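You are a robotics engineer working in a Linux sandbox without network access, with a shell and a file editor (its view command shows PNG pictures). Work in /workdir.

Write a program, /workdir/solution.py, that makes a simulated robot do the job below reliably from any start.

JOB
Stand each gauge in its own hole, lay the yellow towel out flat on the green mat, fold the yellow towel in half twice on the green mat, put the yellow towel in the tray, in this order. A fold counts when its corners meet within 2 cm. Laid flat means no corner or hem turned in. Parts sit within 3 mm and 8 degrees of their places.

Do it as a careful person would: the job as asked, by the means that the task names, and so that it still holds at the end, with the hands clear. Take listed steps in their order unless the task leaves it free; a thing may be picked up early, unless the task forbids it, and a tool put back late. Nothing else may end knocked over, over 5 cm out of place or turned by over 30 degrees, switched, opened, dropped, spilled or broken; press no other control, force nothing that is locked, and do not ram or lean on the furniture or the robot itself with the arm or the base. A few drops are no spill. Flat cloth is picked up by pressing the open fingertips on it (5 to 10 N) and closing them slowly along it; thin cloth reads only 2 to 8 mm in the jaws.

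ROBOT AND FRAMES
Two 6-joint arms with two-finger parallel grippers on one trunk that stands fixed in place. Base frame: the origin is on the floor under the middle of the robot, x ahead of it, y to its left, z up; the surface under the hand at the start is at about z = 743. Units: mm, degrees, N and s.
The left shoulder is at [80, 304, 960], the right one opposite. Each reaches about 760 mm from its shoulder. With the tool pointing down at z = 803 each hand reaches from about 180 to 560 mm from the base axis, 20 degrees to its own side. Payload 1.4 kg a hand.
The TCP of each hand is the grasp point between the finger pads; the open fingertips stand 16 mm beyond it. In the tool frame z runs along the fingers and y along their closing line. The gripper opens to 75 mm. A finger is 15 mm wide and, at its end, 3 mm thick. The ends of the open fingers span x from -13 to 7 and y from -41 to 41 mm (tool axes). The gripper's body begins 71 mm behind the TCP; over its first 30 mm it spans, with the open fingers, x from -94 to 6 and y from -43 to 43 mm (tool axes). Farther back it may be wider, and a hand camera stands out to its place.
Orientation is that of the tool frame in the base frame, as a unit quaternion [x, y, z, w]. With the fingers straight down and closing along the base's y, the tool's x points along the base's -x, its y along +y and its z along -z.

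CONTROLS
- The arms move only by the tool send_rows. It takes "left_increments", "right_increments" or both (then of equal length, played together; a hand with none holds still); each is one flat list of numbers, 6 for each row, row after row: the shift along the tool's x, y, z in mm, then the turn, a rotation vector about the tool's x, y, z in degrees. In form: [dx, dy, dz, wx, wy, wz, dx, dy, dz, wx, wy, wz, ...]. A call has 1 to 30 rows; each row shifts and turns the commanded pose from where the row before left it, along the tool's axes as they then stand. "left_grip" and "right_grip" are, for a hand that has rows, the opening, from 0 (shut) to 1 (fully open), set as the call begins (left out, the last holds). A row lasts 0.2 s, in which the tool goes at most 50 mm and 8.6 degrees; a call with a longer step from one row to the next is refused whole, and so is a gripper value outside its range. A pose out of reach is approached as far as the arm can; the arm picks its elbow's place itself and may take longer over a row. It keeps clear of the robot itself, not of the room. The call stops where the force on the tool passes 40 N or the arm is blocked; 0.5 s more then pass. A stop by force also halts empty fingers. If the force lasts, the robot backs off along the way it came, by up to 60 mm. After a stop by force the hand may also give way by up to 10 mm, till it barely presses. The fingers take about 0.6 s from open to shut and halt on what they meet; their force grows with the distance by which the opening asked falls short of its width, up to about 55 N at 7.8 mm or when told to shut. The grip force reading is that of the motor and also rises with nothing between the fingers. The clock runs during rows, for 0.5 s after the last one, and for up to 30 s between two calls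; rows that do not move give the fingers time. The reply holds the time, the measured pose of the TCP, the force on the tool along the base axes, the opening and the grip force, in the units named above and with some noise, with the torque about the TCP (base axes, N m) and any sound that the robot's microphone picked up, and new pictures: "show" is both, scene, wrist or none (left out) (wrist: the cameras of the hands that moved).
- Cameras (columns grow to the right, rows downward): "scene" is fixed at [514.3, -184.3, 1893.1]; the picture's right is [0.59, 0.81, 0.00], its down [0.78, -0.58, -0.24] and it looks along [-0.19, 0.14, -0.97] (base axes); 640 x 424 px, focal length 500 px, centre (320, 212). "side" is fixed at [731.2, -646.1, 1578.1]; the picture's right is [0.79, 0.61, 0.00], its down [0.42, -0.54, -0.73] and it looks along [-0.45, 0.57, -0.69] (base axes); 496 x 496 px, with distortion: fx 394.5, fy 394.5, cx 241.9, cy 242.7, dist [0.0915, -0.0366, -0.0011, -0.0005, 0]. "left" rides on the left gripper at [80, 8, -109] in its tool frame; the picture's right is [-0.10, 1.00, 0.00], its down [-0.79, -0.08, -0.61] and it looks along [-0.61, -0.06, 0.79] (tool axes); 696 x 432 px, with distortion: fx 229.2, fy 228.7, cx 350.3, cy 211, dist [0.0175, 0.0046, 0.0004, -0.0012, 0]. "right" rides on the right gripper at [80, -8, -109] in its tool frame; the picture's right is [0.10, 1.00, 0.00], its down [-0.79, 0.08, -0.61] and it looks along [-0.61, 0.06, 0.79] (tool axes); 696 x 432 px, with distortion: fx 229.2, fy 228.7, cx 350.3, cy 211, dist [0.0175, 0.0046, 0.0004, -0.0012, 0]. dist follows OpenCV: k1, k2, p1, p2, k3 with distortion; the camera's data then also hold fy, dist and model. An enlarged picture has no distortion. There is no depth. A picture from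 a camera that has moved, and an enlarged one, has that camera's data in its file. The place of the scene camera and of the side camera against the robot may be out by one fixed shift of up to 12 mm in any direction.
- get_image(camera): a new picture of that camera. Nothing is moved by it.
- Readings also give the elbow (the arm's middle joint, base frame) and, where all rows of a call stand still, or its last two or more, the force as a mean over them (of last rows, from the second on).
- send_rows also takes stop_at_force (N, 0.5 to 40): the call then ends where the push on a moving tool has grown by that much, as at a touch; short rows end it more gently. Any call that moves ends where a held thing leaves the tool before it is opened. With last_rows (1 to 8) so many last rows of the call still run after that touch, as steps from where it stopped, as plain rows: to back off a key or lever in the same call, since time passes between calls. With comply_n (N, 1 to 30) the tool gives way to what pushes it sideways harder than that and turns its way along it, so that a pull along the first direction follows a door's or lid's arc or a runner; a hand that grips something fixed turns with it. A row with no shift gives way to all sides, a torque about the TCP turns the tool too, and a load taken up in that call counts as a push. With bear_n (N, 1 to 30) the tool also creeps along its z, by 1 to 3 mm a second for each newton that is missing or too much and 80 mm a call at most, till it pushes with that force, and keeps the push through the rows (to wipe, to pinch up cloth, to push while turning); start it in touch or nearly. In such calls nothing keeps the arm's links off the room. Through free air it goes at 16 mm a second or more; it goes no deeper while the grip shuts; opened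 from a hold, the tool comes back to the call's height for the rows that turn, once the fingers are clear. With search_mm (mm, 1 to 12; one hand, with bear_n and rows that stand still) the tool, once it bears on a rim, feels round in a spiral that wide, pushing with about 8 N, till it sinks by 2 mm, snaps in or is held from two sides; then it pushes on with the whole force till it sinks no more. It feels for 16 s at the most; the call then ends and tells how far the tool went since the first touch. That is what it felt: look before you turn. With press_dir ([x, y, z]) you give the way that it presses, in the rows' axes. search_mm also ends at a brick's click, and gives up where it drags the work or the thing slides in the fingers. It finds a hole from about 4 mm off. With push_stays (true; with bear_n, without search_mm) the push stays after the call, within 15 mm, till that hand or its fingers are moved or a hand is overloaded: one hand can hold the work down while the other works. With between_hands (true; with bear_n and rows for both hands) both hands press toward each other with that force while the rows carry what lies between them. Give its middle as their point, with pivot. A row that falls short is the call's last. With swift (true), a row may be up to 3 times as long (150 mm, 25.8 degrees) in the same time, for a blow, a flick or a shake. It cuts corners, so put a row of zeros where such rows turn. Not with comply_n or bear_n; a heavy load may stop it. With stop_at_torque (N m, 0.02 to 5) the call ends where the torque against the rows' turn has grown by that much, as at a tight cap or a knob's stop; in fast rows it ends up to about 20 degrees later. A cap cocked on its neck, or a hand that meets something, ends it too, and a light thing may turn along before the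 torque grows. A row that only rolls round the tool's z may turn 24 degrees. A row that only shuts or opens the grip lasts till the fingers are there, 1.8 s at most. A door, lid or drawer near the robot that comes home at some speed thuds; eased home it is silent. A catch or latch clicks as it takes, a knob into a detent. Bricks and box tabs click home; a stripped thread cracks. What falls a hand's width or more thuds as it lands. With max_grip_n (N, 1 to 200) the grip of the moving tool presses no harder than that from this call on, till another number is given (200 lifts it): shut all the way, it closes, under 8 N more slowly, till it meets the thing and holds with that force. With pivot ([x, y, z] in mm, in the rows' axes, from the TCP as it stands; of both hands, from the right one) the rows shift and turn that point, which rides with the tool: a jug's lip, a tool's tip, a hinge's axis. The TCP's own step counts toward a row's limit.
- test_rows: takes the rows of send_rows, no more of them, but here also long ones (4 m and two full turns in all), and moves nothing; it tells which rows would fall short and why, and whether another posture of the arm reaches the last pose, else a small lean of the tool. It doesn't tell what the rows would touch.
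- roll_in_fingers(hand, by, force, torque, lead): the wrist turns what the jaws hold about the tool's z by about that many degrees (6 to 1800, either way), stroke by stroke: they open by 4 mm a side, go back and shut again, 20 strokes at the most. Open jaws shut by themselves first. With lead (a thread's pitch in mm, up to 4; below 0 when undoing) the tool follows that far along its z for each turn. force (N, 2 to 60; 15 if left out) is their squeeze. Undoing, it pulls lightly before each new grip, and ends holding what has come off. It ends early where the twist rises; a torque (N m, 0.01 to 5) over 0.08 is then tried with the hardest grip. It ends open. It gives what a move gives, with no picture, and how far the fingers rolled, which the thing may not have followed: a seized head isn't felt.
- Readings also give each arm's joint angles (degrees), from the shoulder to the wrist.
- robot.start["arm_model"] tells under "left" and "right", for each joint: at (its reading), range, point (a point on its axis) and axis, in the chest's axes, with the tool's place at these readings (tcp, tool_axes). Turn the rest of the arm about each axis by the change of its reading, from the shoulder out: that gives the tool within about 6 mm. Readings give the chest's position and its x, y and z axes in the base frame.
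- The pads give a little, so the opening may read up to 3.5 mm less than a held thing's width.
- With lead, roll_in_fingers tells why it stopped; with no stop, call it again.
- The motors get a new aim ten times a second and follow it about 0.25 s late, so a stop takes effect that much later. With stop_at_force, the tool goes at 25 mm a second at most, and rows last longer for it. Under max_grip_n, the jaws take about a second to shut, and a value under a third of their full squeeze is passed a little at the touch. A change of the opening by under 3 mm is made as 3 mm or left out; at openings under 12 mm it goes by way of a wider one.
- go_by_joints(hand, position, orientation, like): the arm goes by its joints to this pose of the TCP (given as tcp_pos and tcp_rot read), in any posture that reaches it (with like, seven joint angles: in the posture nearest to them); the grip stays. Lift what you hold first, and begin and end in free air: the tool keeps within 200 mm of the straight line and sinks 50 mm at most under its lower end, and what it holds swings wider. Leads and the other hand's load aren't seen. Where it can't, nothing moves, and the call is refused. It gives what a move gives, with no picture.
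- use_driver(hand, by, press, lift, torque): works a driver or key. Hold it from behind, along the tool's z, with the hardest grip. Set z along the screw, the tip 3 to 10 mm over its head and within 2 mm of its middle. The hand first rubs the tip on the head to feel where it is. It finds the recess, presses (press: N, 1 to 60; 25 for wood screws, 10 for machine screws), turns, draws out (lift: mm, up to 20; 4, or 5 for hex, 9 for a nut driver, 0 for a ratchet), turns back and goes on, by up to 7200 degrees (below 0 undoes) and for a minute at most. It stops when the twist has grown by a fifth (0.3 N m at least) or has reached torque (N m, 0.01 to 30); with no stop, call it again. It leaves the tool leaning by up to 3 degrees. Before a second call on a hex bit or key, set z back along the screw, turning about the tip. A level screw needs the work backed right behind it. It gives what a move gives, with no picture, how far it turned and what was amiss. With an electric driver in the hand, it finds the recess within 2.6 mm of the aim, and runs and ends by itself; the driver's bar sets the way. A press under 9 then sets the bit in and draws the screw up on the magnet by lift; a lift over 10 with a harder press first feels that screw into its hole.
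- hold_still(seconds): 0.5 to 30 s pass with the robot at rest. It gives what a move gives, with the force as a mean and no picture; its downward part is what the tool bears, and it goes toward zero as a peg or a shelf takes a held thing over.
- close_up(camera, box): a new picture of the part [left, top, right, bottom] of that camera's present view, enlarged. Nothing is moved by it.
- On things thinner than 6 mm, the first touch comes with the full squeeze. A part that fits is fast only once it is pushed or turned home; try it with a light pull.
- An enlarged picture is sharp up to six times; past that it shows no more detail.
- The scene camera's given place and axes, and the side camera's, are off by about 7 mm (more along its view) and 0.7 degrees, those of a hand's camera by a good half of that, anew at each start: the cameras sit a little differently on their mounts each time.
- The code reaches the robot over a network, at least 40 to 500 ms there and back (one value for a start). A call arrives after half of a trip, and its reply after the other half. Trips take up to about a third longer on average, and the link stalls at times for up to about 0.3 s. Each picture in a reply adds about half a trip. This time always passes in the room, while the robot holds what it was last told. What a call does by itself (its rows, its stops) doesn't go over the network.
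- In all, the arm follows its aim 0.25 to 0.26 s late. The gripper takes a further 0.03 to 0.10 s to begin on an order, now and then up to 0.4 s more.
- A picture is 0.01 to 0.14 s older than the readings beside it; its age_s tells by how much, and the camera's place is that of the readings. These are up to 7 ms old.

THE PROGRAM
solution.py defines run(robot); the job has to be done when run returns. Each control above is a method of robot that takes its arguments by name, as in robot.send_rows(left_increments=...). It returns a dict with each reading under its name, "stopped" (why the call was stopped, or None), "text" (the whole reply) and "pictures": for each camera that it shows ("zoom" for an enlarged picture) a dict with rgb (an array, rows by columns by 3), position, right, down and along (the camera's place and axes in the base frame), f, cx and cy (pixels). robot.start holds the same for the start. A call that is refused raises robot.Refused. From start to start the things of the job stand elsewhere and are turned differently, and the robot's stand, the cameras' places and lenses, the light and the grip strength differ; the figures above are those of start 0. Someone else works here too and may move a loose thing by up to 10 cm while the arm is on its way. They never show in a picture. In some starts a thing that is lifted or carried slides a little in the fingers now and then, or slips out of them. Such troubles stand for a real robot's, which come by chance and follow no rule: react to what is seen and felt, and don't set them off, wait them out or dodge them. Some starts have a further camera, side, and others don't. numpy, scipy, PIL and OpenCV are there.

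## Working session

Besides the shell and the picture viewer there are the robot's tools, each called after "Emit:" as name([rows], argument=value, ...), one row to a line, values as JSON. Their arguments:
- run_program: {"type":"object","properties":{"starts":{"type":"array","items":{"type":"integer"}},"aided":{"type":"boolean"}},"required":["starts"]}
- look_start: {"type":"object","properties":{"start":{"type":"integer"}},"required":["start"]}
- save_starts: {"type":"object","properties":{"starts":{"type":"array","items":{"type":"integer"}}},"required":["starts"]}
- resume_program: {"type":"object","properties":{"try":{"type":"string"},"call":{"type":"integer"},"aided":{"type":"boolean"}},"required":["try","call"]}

Start 0 reads:
time: 0.0
left_tcp_pos: [329.7, 361.0, 972.9]
left_tcp_rot: [0.009, 1.0, 0.007, 0.003]
left_wrist_force: [-0.4, 0.2, -0.5]
left_ft_torque: [0.03, -0.01, 0.0]
left_width: 75.1
left_grasp_force: 0.1
left_joint angles: [-10.5, 9.8, 0.0, 95.4, 74.2, 90.7, -11.5]
left_elbow: [123.9, 311.9, 1219.8]
right_tcp_pos: [272.2, 10.8, 974.7]
right_tcp_rot: [-0.011, 1.0, 0.005, 0.007]
right_wrist_force: [0.1, -1.2, 0.1]
right_ft_torque: [0.0, -0.02, 0.01]
right_width: 75.1
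right_grasp_force: 0.0
right_joint angles: [50.7, 29.1, 0.0, 69.0, 80.9, 90.2, 49.3]
right_elbow: [153.8, -184.9, 1191.0]
chest position: [-0.2, 0.1, 959.9]
chest axes: [[1.0, 0.0, 0.0], [0.0, 1.0, 0.0], [0.0, 0.0, 1.0]]
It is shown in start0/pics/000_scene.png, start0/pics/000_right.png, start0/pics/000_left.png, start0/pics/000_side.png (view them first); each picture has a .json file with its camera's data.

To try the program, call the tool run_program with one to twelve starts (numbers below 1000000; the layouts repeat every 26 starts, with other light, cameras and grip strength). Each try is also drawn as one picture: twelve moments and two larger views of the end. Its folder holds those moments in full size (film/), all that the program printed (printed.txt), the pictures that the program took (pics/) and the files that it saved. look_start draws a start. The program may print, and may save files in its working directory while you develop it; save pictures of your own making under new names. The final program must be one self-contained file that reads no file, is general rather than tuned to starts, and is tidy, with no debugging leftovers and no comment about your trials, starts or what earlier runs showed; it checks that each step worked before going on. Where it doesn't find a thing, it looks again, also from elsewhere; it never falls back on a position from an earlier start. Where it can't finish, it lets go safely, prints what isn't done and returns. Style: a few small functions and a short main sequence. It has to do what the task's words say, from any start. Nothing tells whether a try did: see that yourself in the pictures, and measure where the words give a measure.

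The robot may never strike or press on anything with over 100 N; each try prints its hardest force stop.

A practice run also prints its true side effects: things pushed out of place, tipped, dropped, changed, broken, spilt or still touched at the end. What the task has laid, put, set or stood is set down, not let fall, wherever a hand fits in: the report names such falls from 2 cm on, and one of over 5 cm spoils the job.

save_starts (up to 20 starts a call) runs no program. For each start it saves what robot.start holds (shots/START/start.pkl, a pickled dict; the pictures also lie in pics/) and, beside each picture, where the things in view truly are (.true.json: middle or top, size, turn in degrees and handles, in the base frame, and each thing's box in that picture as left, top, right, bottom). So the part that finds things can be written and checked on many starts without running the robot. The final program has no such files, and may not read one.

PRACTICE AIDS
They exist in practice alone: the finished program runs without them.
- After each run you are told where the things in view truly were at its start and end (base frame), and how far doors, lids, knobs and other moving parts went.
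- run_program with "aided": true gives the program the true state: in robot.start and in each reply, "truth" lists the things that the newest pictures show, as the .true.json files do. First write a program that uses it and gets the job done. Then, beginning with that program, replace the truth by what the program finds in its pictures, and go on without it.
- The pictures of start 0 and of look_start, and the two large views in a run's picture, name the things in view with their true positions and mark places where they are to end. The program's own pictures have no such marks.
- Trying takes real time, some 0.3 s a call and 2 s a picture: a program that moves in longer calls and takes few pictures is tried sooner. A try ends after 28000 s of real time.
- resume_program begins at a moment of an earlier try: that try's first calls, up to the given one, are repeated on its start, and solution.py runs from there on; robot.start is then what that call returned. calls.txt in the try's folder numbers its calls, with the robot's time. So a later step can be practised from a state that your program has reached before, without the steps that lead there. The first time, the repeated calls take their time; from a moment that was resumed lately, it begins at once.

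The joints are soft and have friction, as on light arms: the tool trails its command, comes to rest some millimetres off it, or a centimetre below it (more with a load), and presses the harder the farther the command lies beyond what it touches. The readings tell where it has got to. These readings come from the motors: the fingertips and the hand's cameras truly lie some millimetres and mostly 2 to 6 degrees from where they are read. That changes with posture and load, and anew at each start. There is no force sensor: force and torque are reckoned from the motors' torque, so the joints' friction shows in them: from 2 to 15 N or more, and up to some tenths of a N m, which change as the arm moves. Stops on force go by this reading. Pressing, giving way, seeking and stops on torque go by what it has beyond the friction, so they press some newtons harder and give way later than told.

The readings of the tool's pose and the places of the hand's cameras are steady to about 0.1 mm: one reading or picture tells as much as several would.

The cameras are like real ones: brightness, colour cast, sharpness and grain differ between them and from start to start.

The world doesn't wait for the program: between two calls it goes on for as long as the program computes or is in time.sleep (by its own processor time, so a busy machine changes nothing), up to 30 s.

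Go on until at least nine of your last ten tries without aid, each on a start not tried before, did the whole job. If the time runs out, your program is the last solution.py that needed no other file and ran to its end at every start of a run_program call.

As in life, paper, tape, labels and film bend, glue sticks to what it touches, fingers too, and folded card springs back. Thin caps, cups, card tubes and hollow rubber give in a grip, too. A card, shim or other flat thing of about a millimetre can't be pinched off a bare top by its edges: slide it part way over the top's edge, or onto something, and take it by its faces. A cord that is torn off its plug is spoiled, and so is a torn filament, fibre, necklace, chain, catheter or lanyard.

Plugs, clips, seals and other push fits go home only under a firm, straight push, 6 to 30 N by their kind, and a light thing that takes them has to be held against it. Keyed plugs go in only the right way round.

```bash
cd /workdir; ls -laR . | head -50; cat start0/pics/*.json; nproc; free -g; python3 -c "import cv2, scipy, numpy; print(cv2.__version__, scipy.__version__, numpy.__version__)"; python3 --version
```

```text
.:
total 16
drwxr-xr-x  4 agent agent 4096 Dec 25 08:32 .
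drwxr-xr-x 22 root  root  4096 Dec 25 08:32 ..
drwxr-xr-x  2 agent agent 4096 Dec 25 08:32 pics
drwxr-xr-x  3 agent agent 4096 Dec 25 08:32 start0

./pics:
total 8
drwxr-xr-x 2 agent agent 4096 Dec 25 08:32 .
drwxr-xr-x 4 agent agent 4096 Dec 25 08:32 ..

./start0:
total 12
drwxr-xr-x 3 agent agent 4096 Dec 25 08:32 .
drwxr-xr-x 4 agent agent 4096 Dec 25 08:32 ..
drwxr-xr-x 2 agent agent 4096 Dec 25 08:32 pics

./start0/pics:
total 1588
drwxr-xr-x 2 agent agent   4096 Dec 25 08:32 .
drwxr-xr-x 3 agent agent   4096 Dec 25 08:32 ..
-rw-r--r-- 1 agent agent    274 Jan  1  1970 000_left.json
-rw-r--r-- 1 agent agent 446950 Jan  1  1970 000_left.png
-rw-r--r-- 1 agent agent    271 Jan  1  1970 000_right.json
-rw-r--r-- 1 agent agent 421920 Jan  1  1970 000_right.png
-rw-r--r-- 1 agent agent    196 Jan  1  1970 000_scene.json
-rw-r--r-- 1 agent agent 340607 Jan  1  1970 000_scene.png
-rw-r--r-- 1 agent agent    275 Jan  1  1970 000_side.json
-rw-r--r-- 1 agent agent 377941 Jan  1  1970 000_side.png
{"position": [249.6, 369.4, 1082.4], "right": [0.1165, 0.9931, 0.0142], "down": [0.7826, -0.1007, 0.6143], "along": [0.6114, -0.0603, -0.789], "f": 229.2, "cx": 350.3, "cy": 211.0, "fy": 228.7, "dist": [0.0175, 0.0046, 0.0004, -0.0012, 0], "model": "radial", "age_s": 0.041}{"position": [191.1, 0.4, 1082.1], "right": [-0.1198, 0.9927, 0.0095], "down": [0.7776, 0.0879, 0.6227], "along": [0.6173, 0.082, -0.7824], "f": 229.2, "cx": 350.3, "cy": 211.0, "fy": 228.7, "dist": [0.0175, 0.0046, 0.0004, -0.0012, 0], "model": "radial", "age_s": 0.048}{"position": [514.3, -184.3, 1893.1], "right": [0.5921, 0.8059, 0.0], "down": [0.7827, -0.5751, -0.2381], "along": [-0.1918, 0.1409, -0.9713], "f": 500.1, "cx": 320.0, "cy": 212.0, "age_s": 0.047}{"position": [731.2, -646.1, 1578.1], "right": [0.7899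, 0.6133, 0.0], "down": [0.4208, -0.542, -0.7275], "along": [-0.4461, 0.5746, -0.6861], "f": 394.5, "cx": 241.9, "cy": 242.7, "fy": 394.5, "dist": [0.0915, -0.0366, -0.0011, -0.0005, 0], "model": "radial", "age_s": 0.042}2
               total        used        free      shared  buff/cache   available
Mem:               3           0           3           0           0           3
Swap:              0           0           0
4.12.0 1.16.1 2.3.5
Python 3.13.15
```

View /workdir/start0/pics/000_scene.png

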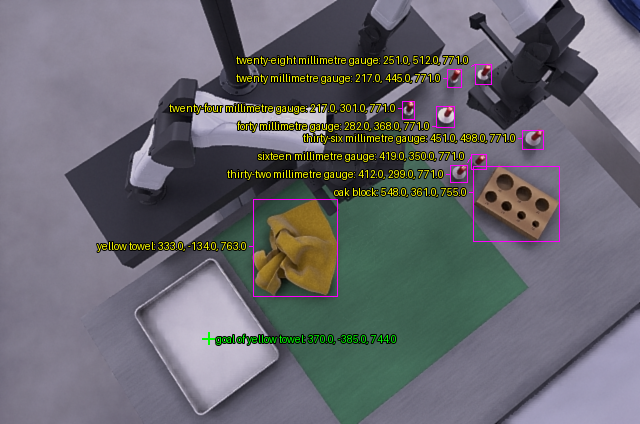

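View /workdir/start0/pics/000_right.png

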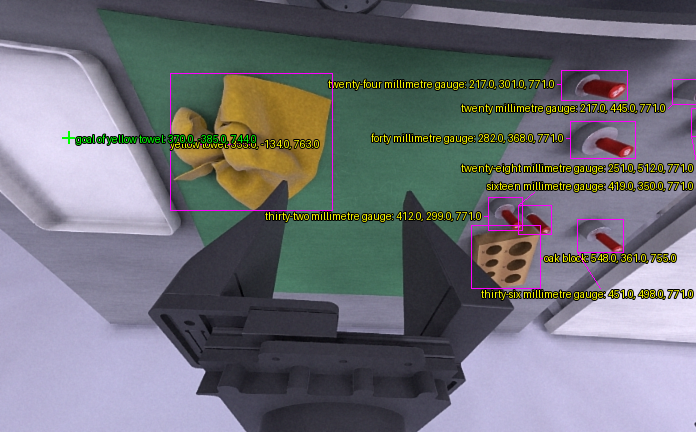

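View /workdir/start0/pics/000_left.png

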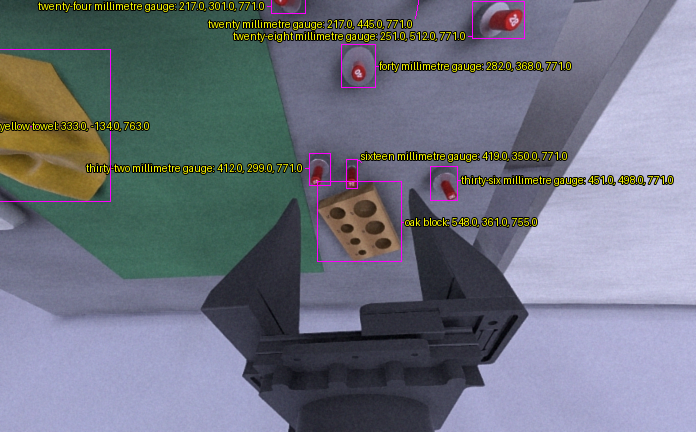

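View /workdir/start0/pics/000_side.png

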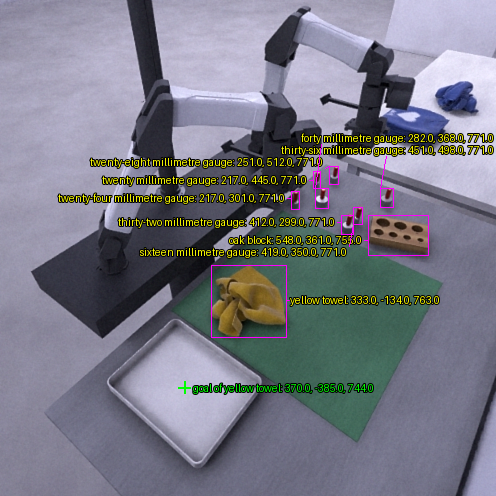

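Emit:
save_starts(starts=[0,1,2,3,4,5,6,7,8,9,10,11,12,13,14,15,16,17,18,19])

```text
shots/0: start.pkl, pics/000_scene.true.json, pics/000_right.true.json, pics/000_left.true.json, pics/000_side.true.json
shots/1: start.pkl, pics/000_scene.true.json, pics/000_right.true.json, pics/000_left.true.json, pics/000_side.true.json
shots/2: start.pkl, pics/000_scene.true.json, pics/000_right.true.json, pics/000_left.true.json, pics/000_side.true.json
shots/3: start.pkl, pics/000_scene.true.json, pics/000_right.true.json, pics/000_left.true.json, pics/000_side.true.json
shots/4: start.pkl, pics/000_scene.true.json, pics/000_right.true.json, pics/000_left.true.json, pics/000_side.true.json
shots/5: start.pkl, pics/000_scene.true.json, pics/000_right.true.json, pics/000_left.true.json, pics/000_side.true.json
shots/6: start.pkl, pics/000_scene.true.json, pics/000_right.true.json, pics/000_left.true.json, pics/000_side.true.json
shots/7: start.pkl, pics/000_scene.true.json, pics/000_right.true.json, pics/000_left.true.json, pics/000_side.true.json
shots/8: start.pkl, pics/000_scene.true.json, pics/000_right.true.json, pics/000_left.true.json, pics/000_side.true.json
shots/9: start.pkl, pics/000_scene.true.json, pics/000_right.true.json, pics/000_left.true.json, pics/000_side.true.json
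shots/10: start.pkl, pics/000_scene.true.json, pics/000_right.true.json, pics/000_left.true.json, pics/000_side.true.json
shots/11: start.pkl, pics/000_scene.true.json, pics/000_right.true.json, pics/000_left.true.json, pics/000_side.true.json
shots/12: start.pkl, pics/000_scene.true.json, pics/000_right.true.json, pics/000_left.true.json, pics/000_side.true.json
shots/13: start.pkl, pics/000_scene.true.json, pics/000_right.true.json, pics/000_left.true.json, pics/000_side.true.json
shots/14: start.pkl, pics/000_scene.true.json, pics/000_right.true.json, pics/000_left.true.json, pics/000_side.true.json
shots/15: start.pkl, pics/000_scene.true.json, pics/000_right.true.json, pics/000_left.true.json, pics/000_side.true.json
shots/16: start.pkl, pics/000_scene.true.json, pics/000_right.true.json, pics/000_left.true.json, pics/000_side.true.json
shots/17: start.pkl, pics/000_scene.true.json, pics/000_right.true.json, pics/000_left.true.json, pics/000_side.true.json
shots/18: start.pkl, pics/000_scene.true.json, pics/000_right.true.json, pics/000_left.true.json, pics/000_side.true.json
shots/19: start.pkl, pics/000_scene.true.json, pics/000_right.true.json, pics/000_left.true.json, pics/000_side.true.json
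```

Emit:
save_starts(starts=[20,21,22,23,24,25,26,27,28,29,30,31])

```text
shots/20: start.pkl, pics/000_scene.true.json, pics/000_right.true.json, pics/000_left.true.json, pics/000_side.true.json
shots/21: start.pkl, pics/000_scene.true.json, pics/000_right.true.json, pics/000_left.true.json, pics/000_side.true.json
shots/22: start.pkl, pics/000_scene.true.json, pics/000_right.true.json, pics/000_left.true.json, pics/000_side.true.json
shots/23: start.pkl, pics/000_scene.true.json, pics/000_right.true.json, pics/000_left.true.json, pics/000_side.true.json
shots/24: start.pkl, pics/000_scene.true.json, pics/000_right.true.json, pics/000_left.true.json, pics/000_side.true.json
shots/25: start.pkl, pics/000_scene.true.json, pics/000_right.true.json, pics/000_left.true.json, pics/000_side.true.json
shots/26: start.pkl, pics/000_scene.true.json, pics/000_right.true.json, pics/000_left.true.json, pics/000_side.true.json
shots/27: start.pkl, pics/000_scene.true.json, pics/000_right.true.json, pics/000_left.true.json, pics/000_side.true.json
shots/28: start.pkl, pics/000_scene.true.json, pics/000_right.true.json, pics/000_left.true.json, pics/000_side.true.json
shots/29: start.pkl, pics/000_scene.true.json, pics/000_right.true.json, pics/000_left.true.json, pics/000_side.true.json
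shots/30: start.pkl, pics/000_scene.true.json, pics/000_right.true.json, pics/000_left.true.json, pics/000_side.true.json
shots/31: start.pkl, pics/000_scene.true.json, pics/000_right.true.json, pics/000_left.true.json, pics/000_side.true.json
```

```bash
cd /workdir; ls shots/0 shots/0/pics; cat shots/0/pics/000_scene.true.json; echo; python3 -c "
import pickle
s=pickle.load(open('shots/0/start.pkl','rb'))
for k,v in s.items():
    if k=='pictures':
        for c,p in v.items(): print(c,{a:(b if a!='rgb' else b.shape) for a,b in p.items()})
    else: print(k,repr(v))
"
```

```text
shots/0:
pics
start.pkl

shots/0/pics:
000_left.json
000_left.png
000_left.true.json
000_right.json
000_right.png
000_right.true.json
000_scene.json
000_scene.png
000_scene.true.json
000_side.json
000_side.png
000_side.true.json
{"time_s": 0.0, "things": [{"name": "oak block", "centre": [548.0, 361.0, 755.0], "size": [160.0, 106.0, 30.0], "yaw": 20.0, "tilt": 0, "foot_top_z": [740.0, 770.0], "box": [473, 166, 559, 241]}, {"name": "sixteen millimetre gauge", "centre": [419.0, 350.0, 771.0], "size": [16.0, 16.0, 62.0], "yaw": -100.0, "tilt": 0, "foot_top_z": [740.0, 802.0], "box": [471, 154, 486, 169]}, {"name": "twenty millimetre gauge", "centre": [217.0, 445.0, 771.0], "size": [20.0, 20.0, 62.0], "yaw": -179.0, "tilt": 0, "foot_top_z": [740.0, 802.0], "box": [447, 69, 461, 87]}, {"name": "twenty-four millimetre gauge", "centre": [217.0, 301.0, 771.0], "size": [24.0, 24.0, 62.0], "yaw": 148.0, "tilt": 0, "foot_top_z": [740.0, 802.0], "box": [402, 101, 414, 119]}, {"name": "twenty-eight millimetre gauge", "centre": [251.0, 512.0, 771.0], "size": [28.0, 28.0, 62.0], "yaw": 42.0, "tilt": 0, "foot_top_z": [740.0, 802.0], "box": [475, 64, 491, 84]}, {"name": "thirty-two millimetre gauge", "centre":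 [412.0, 299.0, 771.0], "size": [32.0, 32.0, 62.0], "yaw": -82.0, "tilt": 0, "foot_top_z": [740.0, 802.0], "box": [450, 165, 467, 182]}, {"name": "thirty-six millimetre gauge", "centre": [451.0, 498.0, 771.0], "size": [36.0, 36.0, 62.0], "yaw": 126.0, "tilt": 0, "foot_top_z": [740.0, 802.0], "box": [522, 130, 543, 149]}, {"name": "forty millimetre gauge", "centre": [282.0, 368.0, 771.0], "size": [40.0, 40.0, 62.0], "yaw": -151.0, "tilt": 0, "foot_top_z": [740.0, 802.0], "box": [436, 106, 454, 127]}, {"name": "yellow towel", "centre": [333.0, -134.0, 763.0], "corners": [[260.0, -10.0, 744.0], [240.0, -131.0, 770.0], [352.0, -234.0, 749.0], [456.0, -123.0, 758.0]], "top_z": 801.0, "own_corners": [[322.0, -191.0, 744.0], [372.0, -224.0, 790.0], [435.0, -115.0, 744.0], [260.0, -10.0, 744.0]], "lies_open": 0.29, "box": [253, 199, 337, 296]}, {"name": "green mat", "top": [455.0, 0.0, 743.0], "size": [520.0, 520.0], "yaw": -90.0}, {"name": "tray", "top": [370.0, -385.0, 744.0], "size": [204.0, 264.0], "yaw": -90.0}]}
stopped None
text 'time: 0.0\nleft_tcp_pos: [329.7, 361.0, 972.9]\nleft_tcp_rot: [0.009, 1.0, 0.007, 0.003]\nleft_wrist_force: [-0.4, 0.2, -0.5]\nleft_ft_torque: [0.03, -0.01, 0.0]\nleft_width: 75.1\nleft_grasp_force: 0.1\nleft_joint angles: [-10.5, 9.8, 0.0, 95.4, 74.2, 90.7, -11.5]\nleft_elbow: [123.9, 311.9, 1219.8]\nright_tcp_pos: [272.2, 10.8, 974.7]\nright_tcp_rot: [-0.011, 1.0, 0.005, 0.007]\nright_wrist_force: [0.1, -1.2, 0.1]\nright_ft_torque: [0.0, -0.02, 0.01]\nright_width: 75.1\nright_grasp_force: 0.0\nright_joint angles: [50.7, 29.1, 0.0, 69.0, 80.9, 90.2, 49.3]\nright_elbow: [153.8, -184.9, 1191.0]\nchest position: [-0.2, 0.1, 959.9]\nchest axes: [[1.0, 0.0, 0.0], [0.0, 1.0, 0.0], [0.0, 0.0, 1.0]]'
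time 0.0
left_tcp_pos [329.7, 361.0, 972.9]
left_tcp_rot [0.009, 1.0, 0.007, 0.003]
left_wrist_force [-0.4, 0.2, -0.5]
left_ft_torque [0.03, -0.01, 0.0]
left_width 75.1
left_grasp_force 0.1
left_joint angles [-10.5, 9.8, 0.0, 95.4, 74.2, 90.7, -11.5]
left_elbow [123.9, 311.9, 1219.8]
right_tcp_pos [272.2, 10.8, 974.7]
right_tcp_rot [-0.011, 1.0, 0.005, 0.007]
right_wrist_force [0.1, -1.2, 0.1]
right_ft_torque [0.0, -0.02, 0.01]
right_width 75.1
right_grasp_force 0.0
right_joint angles [50.7, 29.1, 0.0, 69.0, 80.9, 90.2, 49.3]
right_elbow [153.8, -184.9, 1191.0]
chest position [-0.2, 0.1, 959.9]
chest axes [[1.0, 0.0, 0.0], [0.0, 1.0, 0.0], [0.0, 0.0, 1.0]]
scene {'position': array([ 514.3, -184.3, 1893.1]), 'right': array([0.5921, 0.8059, 0.    ]), 'down': array([ 0.7827, -0.5751, -0.2381]), 'along': array([-0.1918,  0.1409, -0.9713]), 'f': 500.1, 'cx': 320.0, 'cy': 212.0, 'age_s': 0.047, 'rgb': (424, 640, 3)}
right {'position': array([1.9110e+02, 4.0000e-01, 1.0821e+03]), 'right': array([-0.1198,  0.9927,  0.0095]), 'down': array([0.7776, 0.0879, 0.6227]), 'along': array([ 0.6173,  0.082 , -0.7824]), 'f': 229.2, 'cx': 350.3, 'cy': 211.0, 'fy': 228.7, 'dist': array([ 0.0175,  0.0046,  0.0004, -0.0012,  0.    ]), 'model': 'radial', 'age_s': 0.048, 'rgb': (432, 696, 3)}
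left {'position': array([ 249.6,  369.4, 1082.4]), 'right': array([0.1165, 0.9931, 0.0142]), 'down': array([ 0.7826, -0.1007,  0.6143]), 'along': array([ 0.6114, -0.0603, -0.789 ]), 'f': 229.2, 'cx': 350.3, 'cy': 211.0, 'fy': 228.7, 'dist': array([ 0.0175,  0.0046,  0.0004, -0.0012,  0.    ]), 'model': 'radial', 'age_s': 0.041, 'rgb': (432, 696, 3)}
side {'position': array([ 731.2, -646.1, 1578.1]), 'right': array([0.7899, 0.6133, 0.    ]), 'down': array([ 0.4208, -0.542 , -0.7275]), 'along': array([-0.4461,  0.5746, -0.6861]), 'f': 394.5, 'cx': 241.9, 'cy': 242.7, 'fy': 394.5, 'dist': array([ 0.0915, -0.0366, -0.0011, -0.0005,  0.    ]), 'model': 'radial', 'age_s': 0.042, 'rgb': (496, 496, 3)}
arm_model {'left': {'at': [-10.49, 9.85, 0.0, 95.42, 74.24, 90.71, -11.54], 'range': [[-148.0, 173.0], [-88.0, 118.0], [0.0, 0.0], [2.0, 175.0], [-88.0, 88.0], [2.0, 178.0], [-118.0, 118.0]], 'point': [[60.0, 300.0, -40.9], [79.7, 303.6, 0.0], [79.7, 303.6, 0.0], [124.1, 311.8, 260.1], [372.0, 357.8, 253.5], [411.5, 365.1, 179.8], [372.8, 358.4, 144.2]], 'axis': [[0.0, 0.0, -1.0], [-0.1821, 0.9833, 0.0], [0.0, 0.0, 0.0], [-0.1821, 0.9833, 0.0], [-0.1821, 0.9833, 0.0], [0.9833, 0.1821, 0.0085], [-0.0061, -0.0138, 0.9999]], 'slides': [False, False, False, False, False, False, False], 'tcp': [329.6, 361.0, 12.9], 'tool_axes': [[-0.9998, 0.0182, -0.0058], [0.0181, 0.9997, 0.0139], [0.0061, 0.0138, -0.9999]]}, 'right': {'at': [50.67, 29.13, 0.0, 68.97, 80.91, 90.22, 49.33], 'range': [[-148.0, 173.0], [-88.0, 118.0], [0.0, 0.0], [2.0, 175.0], [-88.0, 88.0], [2.0, 178.0], [-118.0, 118.0]], 'point': [[60.0, -300.0, -40.9], [72.7, -284.5, 0.0], [72.7, -284.5, 0.0], [154.1, -185.1, 230.6], [313.2, 9.1, 255.5], [339.0, 40.6, 182.2], [314.5, 10.4, 146.2]], 'axis': [[0.0, 0.0, 1.0], [-0.7735,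 0.6338, 0.0], [0.0, 0.0, 0.0], [-0.7735, 0.6338, 0.0], [-0.7735, 0.6338, 0.0], [-0.6337, -0.7734, -0.0171], [0.0138, 0.0109, -0.9998]], 'slides': [False, False, False, False, False, False, False], 'tcp': [272.3, 10.8, 14.6], 'tool_axes': [[-0.9996, -0.0234, -0.014], [-0.0235, 0.9997, 0.0105], [0.0138, 0.0109, -0.9998]]}}
```

```bash
cd /workdir; mkdir -p v; cat > mont.py <<'E'
import cv2, numpy as np, sys
def mont(ims, cols, w=None, labels=None):
    if w is None: w=ims[0].shape[1]
    out=[]
    for i,im in enumerate(ims):
        h=int(round(im.shape[0]*w/im.shape[1]))
        a=cv2.resize(im,(w,h),interpolation=cv2.INTER_AREA if w<im.shape[1] else cv2.INTER_CUBIC)
        if labels: cv2.putText(a,str(labels[i]),(4,18),0,0.55,(0,0,255),2)
        out.append(a)
    H=max(a.shape[0] for a in out)
    out=[np.pad(a,((0,H-a.shape[0]),(0,0),(0,0))) for a in out]
    while len(out)%cols: out.append(np.zeros_like(out[0]))
    return np.vstack([np.hstack(out[i:i+cols]) for i in range(0,len(out),cols)])
if __name__=='__main__':
    out,cols,w=sys.argv[1],int(sys.argv[2]),int(sys.argv[3])
    fs=sys.argv[4:]
    cv2.imwrite(out,mont([cv2.imread(f) for f in fs],cols,w,[f.split('/')[-1][:-4] for f in fs]))
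E
python3 -c "
from mont import *
import pickle
for b in range(2):
    ims=[];L=[]
    for i in range(b*13,b*13+13):
        s=pickle.load(open(f'shots/{i}/start.pkl','rb'))
        ims.append(s['pictures']['scene']['rgb'][:,:,::-1].copy());L.append(i)
    cv2.imwrite(f'v/m{b}.png',mont(ims,4,480,L))
"
```

```text
(no output)
```

View /workdir/v/m0.png

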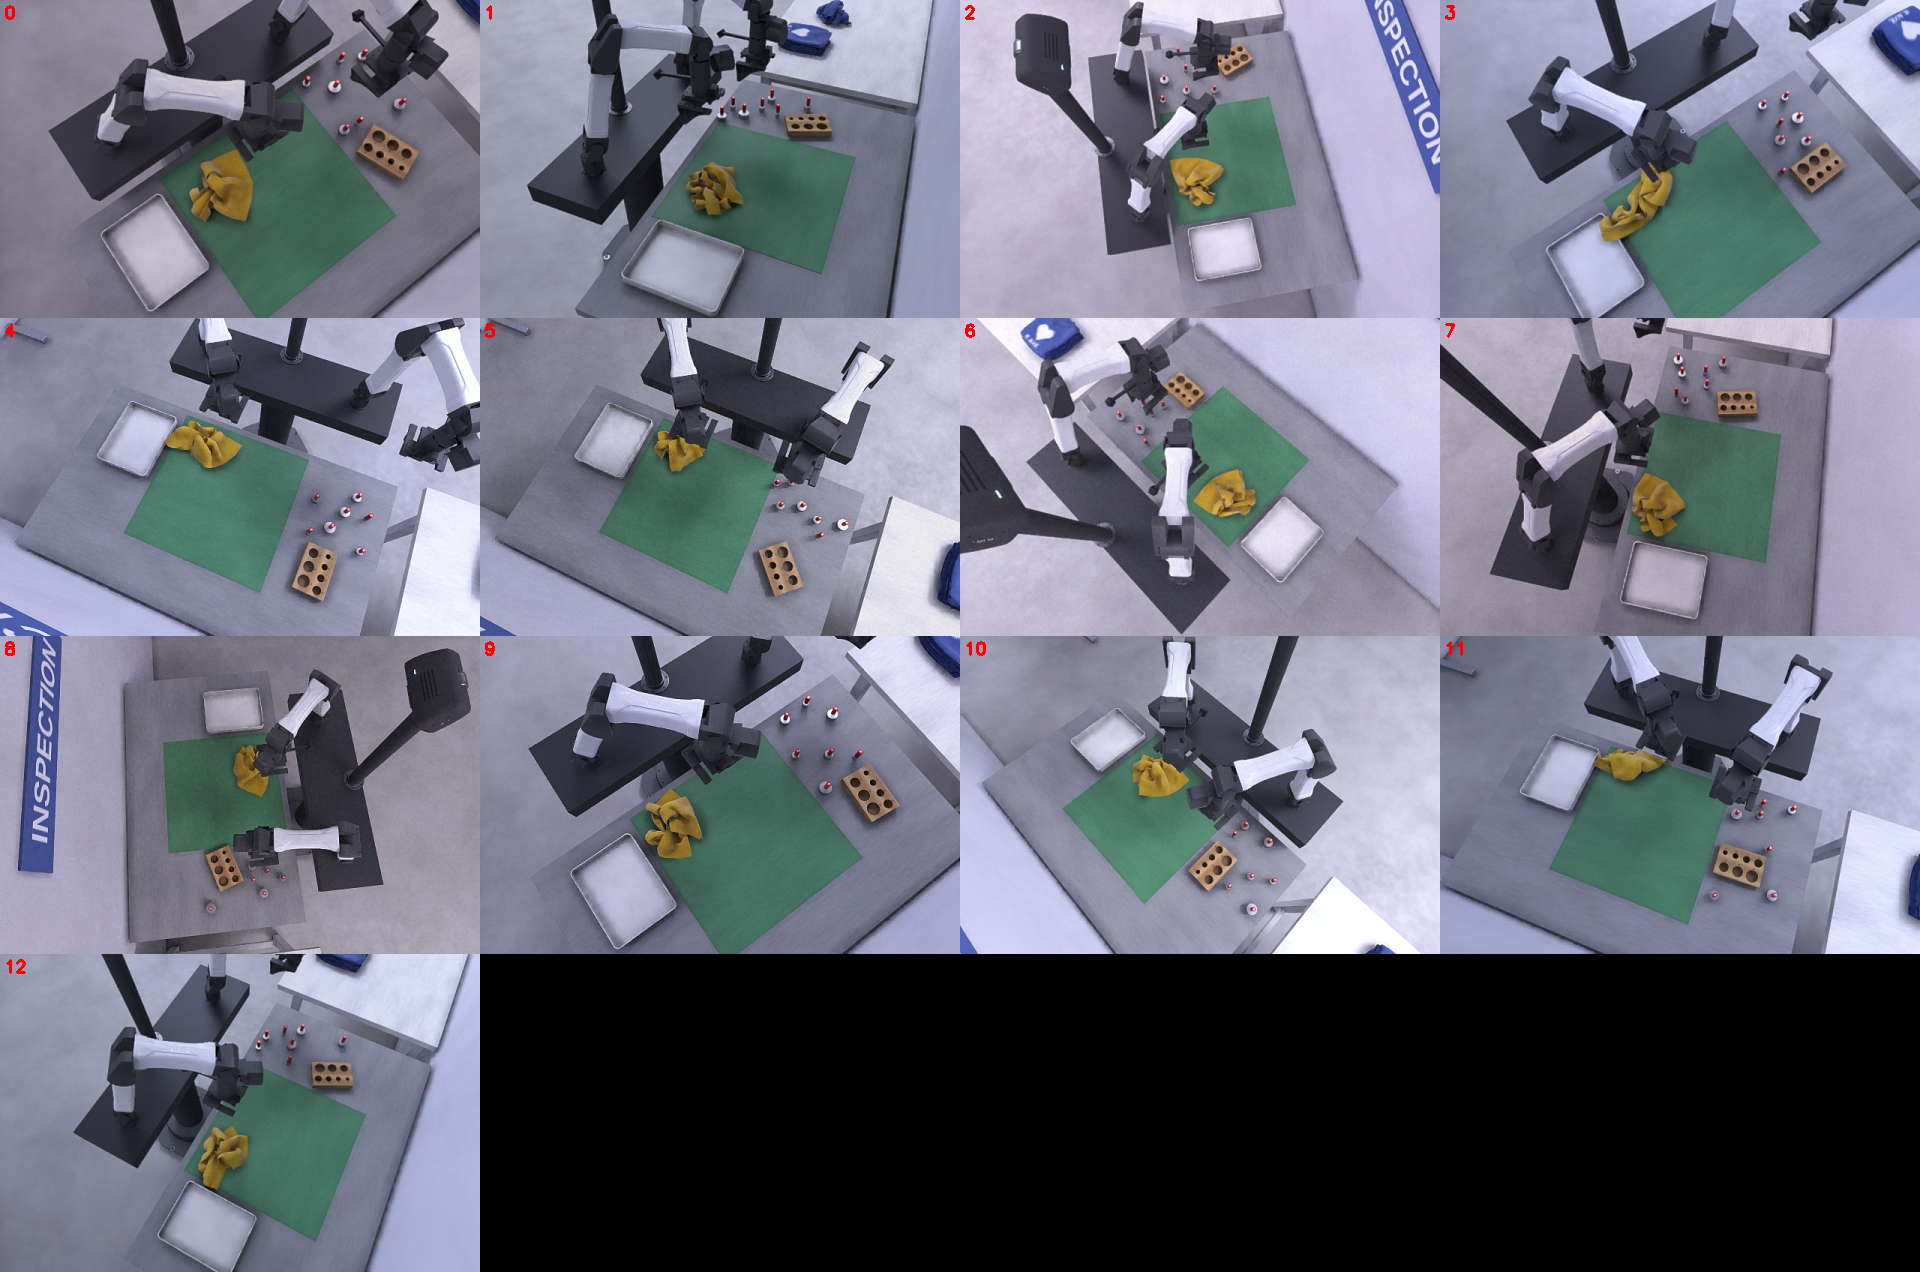

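View /workdir/v/m1.png

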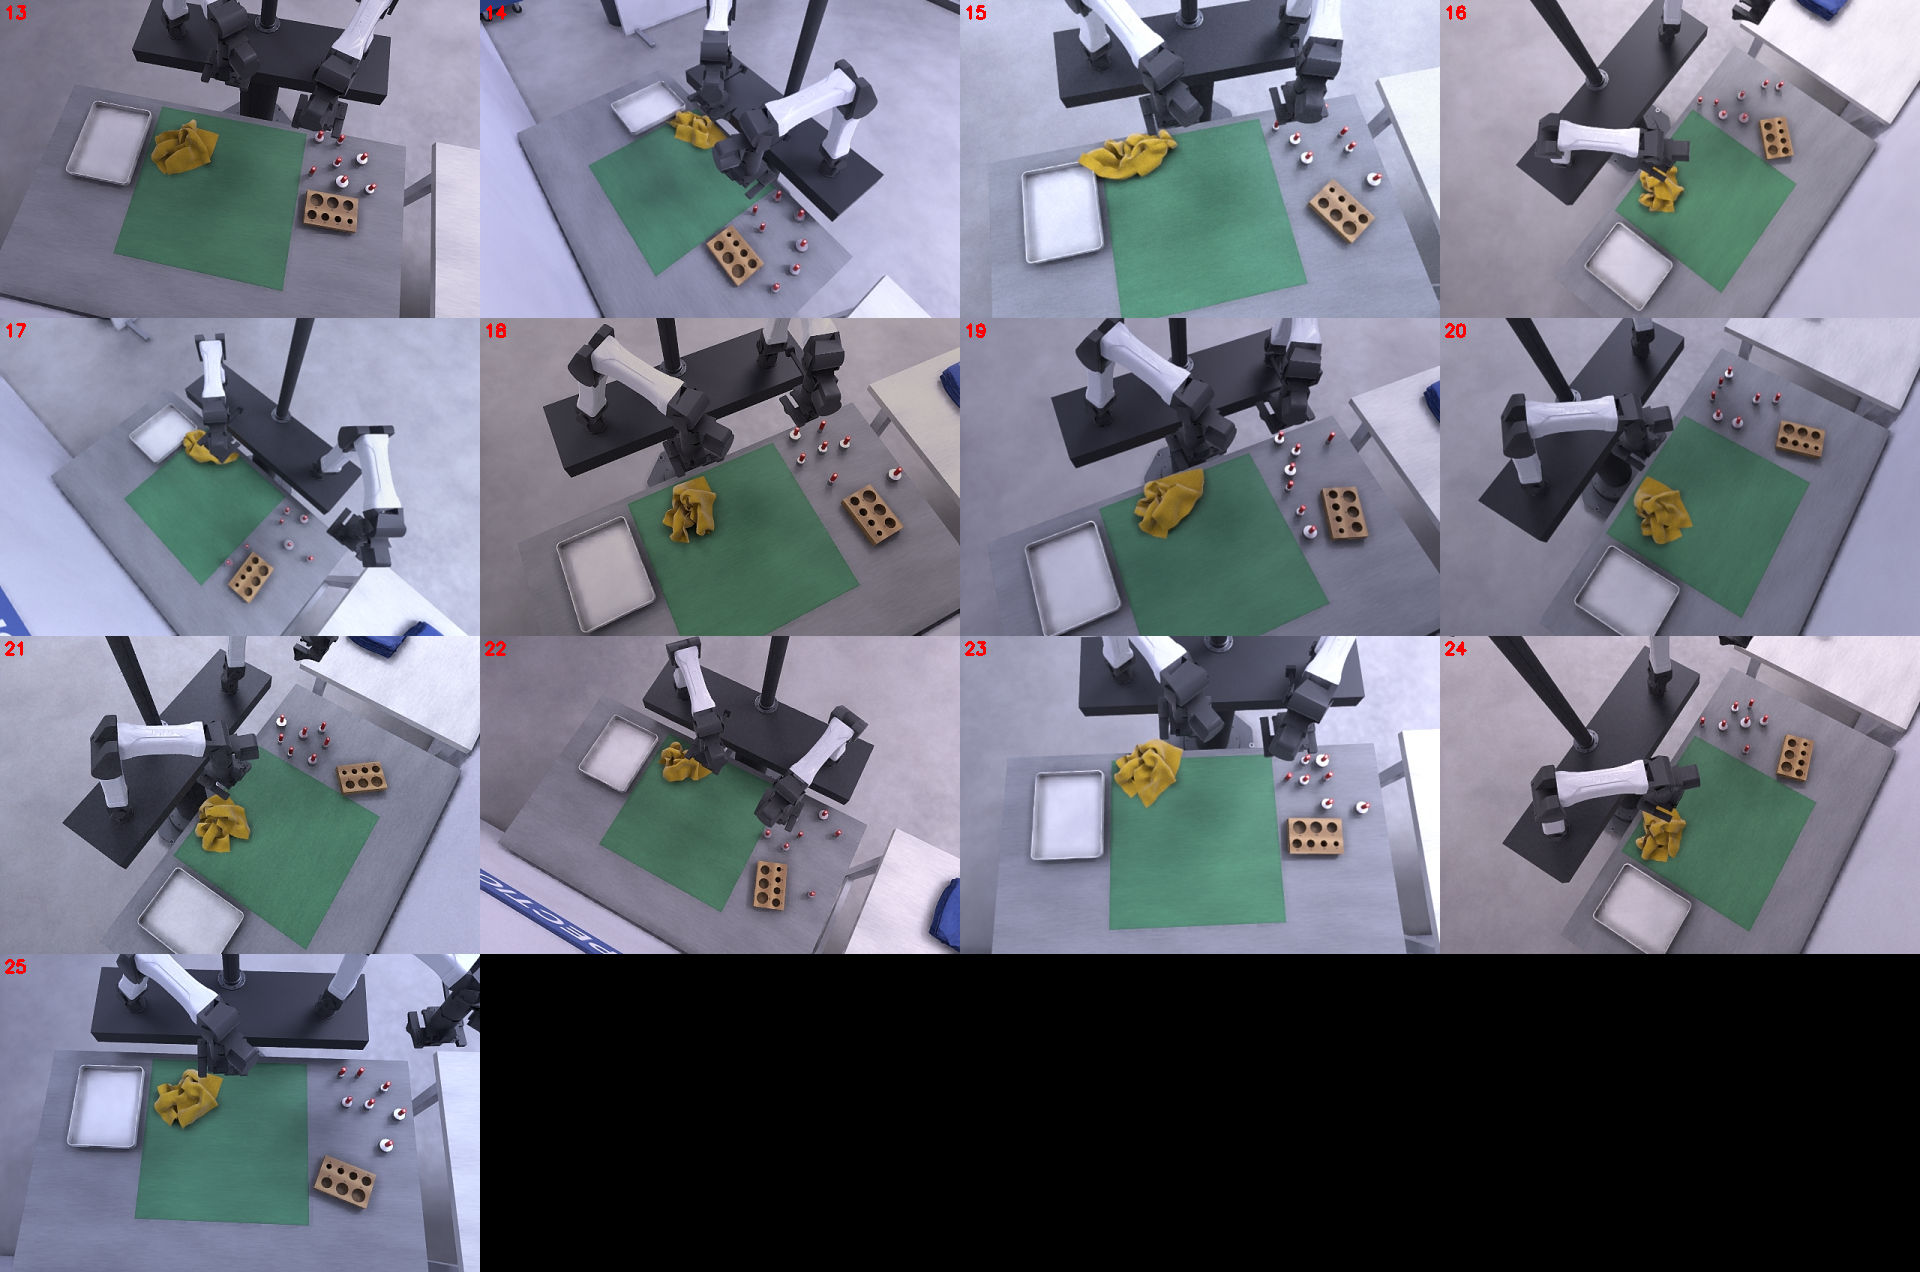

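```bash
cd /workdir; cat > tab.py <<'E'
import json,pickle,glob,numpy as np
for i in range(32):
    T={}
    for f in glob.glob(f'shots/{i}/pics/*.true.json'):
        for t in json.load(open(f))['things']: T[t['name']]=t
    s=pickle.load(open(f'shots/{i}/start.pkl','rb'))
    b=T['oak block']
    print(i,'L',s['left_tcp_pos'],'R',s['right_tcp_pos'],list(s['pictures']),'chest',s['chest position'], 'scene f',s['pictures']['scene']['f'],s['pictures']['scene']['position'],s['pictures']['scene']['rgb'].shape, s['pictures']['left']['f'])
    print('   block',b['centre'],b['size'],b['yaw'],'mat',T['green mat']['top'],T['green mat']['size'],T['green mat']['yaw'],'tray',T['tray']['top'],T['tray']['size'],T['tray']['yaw'])
    print('   g',[(int(t['size'][0]),int(t['centre'][0]),int(t['centre'][1])) for n,t in T.items() if 'gauge' in n], set(t['size'][2] for n,t in T.items() if 'gauge' in n))
    t=T['yellow towel'];print('   towel',t['centre'],t['own_corners'],t['lies_open'],t['top_z'], [n for n in T if 'gauge' not in n])
E
python3 tab.py
```

```text
0 L [329.7, 361.0, 972.9] R [272.2, 10.8, 974.7] ['scene', 'right', 'left', 'side'] chest [-0.2, 0.1, 959.9] scene f 500.1 [ 514.3 -184.3 1893.1] (424, 640, 3) 229.2
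   block [548.0, 361.0, 755.0] [160.0, 106.0, 30.0] 20.0 mat [455.0, 0.0, 743.0] [520.0, 520.0] -90.0 tray [370.0, -385.0, 744.0] [204.0, 264.0] -90.0
   g [(16, 419, 350), (20, 217, 445), (24, 217, 301), (28, 251, 512), (32, 412, 299), (36, 451, 498), (40, 282, 368)] {62.0}
   towel [333.0, -134.0, 763.0] [[322.0, -191.0, 744.0], [372.0, -224.0, 790.0], [435.0, -115.0, 744.0], [260.0, -10.0, 744.0]] 0.29 801.0 ['oak block', 'yellow towel', 'green mat', 'tray']
1 L [332.4, 217.7, 973.0] R [267.5, -71.1, 973.1] ['scene', 'right', 'left', 'side'] chest [0.0, 0.0, 959.8] scene f 582.5 [  769.5 -1054.   1748.5] (424, 640, 3) 229.2
   block [567.0, 305.0, 755.0] [160.0, 106.0, 30.0] -156.0 mat [505.0, -50.0, 743.0] [520.0, 520.0] -90.0 tray [420.0, -435.0, 744.0] [204.0, 264.0] -90.0
   g [(16, 442, 327), (20, 265, 307), (24, 373, 345), (28, 537, 422), (32, 388, 421), (36, 250, 229), (40, 322, 278)] {62.0}
   towel [374.0, -144.0, 764.0] [[379.0, -191.0, 744.0], [462.0, -206.0, 772.0], [487.0, -156.0, 744.0], [315.0, -13.0, 744.0]] 0.28 813.0 ['oak block', 'yellow towel', 'green mat', 'tray']
2 L [365.0, 221.8, 972.9] R [269.8, -49.5, 973.7] ['scene', 'right', 'left', 'side'] chest [0.2, -0.1, 959.8] scene f 459.2 [ 257.1 -490.2 2226.8] (424, 640, 3) 229.2
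   block [581.0, 369.0, 755.0] [160.0, 106.0, 30.0] -156.0 mat [455.0, -100.0, 743.0] [520.0, 520.0] -90.0 tray [370.0, -485.0, 744.0] [204.0, 264.0] -90.0
   g [(16, 350, 355), (20, 329, 451), (24, 220, 215), (28, 395, 324), (32, 464, 227), (36, 335, 245), (40, 241, 318)] {62.0}
   towel [306.0, -195.0, 762.0] [[308.0, -246.0, 744.0], [375.0, -261.0, 777.0], [420.0, -151.0, 744.0], [208.0, -70.0, 744.0]] 0.33 804.0 ['oak block', 'yellow towel', 'green mat', 'tray']
3 L [240.3, 488.7, 1018.3] R [318.1, -99.9, 973.4] ['scene', 'right', 'left', 'side'] chest [0.1, 0.0, 960.0] scene f 460.5 [ 629.7 -203.  1893.4] (424, 640, 3) 229.2Traceback (most recent call last):
  File "/workdir/tab.py", line 9, in <module>
    print('   block',b['centre'],b['size'],b['yaw'],'mat',T['green mat']['top'],T['green mat']['size'],T['green mat']['yaw'],'tray',T['tray']['top'],T['tray']['size'],T['tray']['yaw'])
                                                                                                                                    ~~~~~~~~~^^^^^^^
KeyError: 'top'
```

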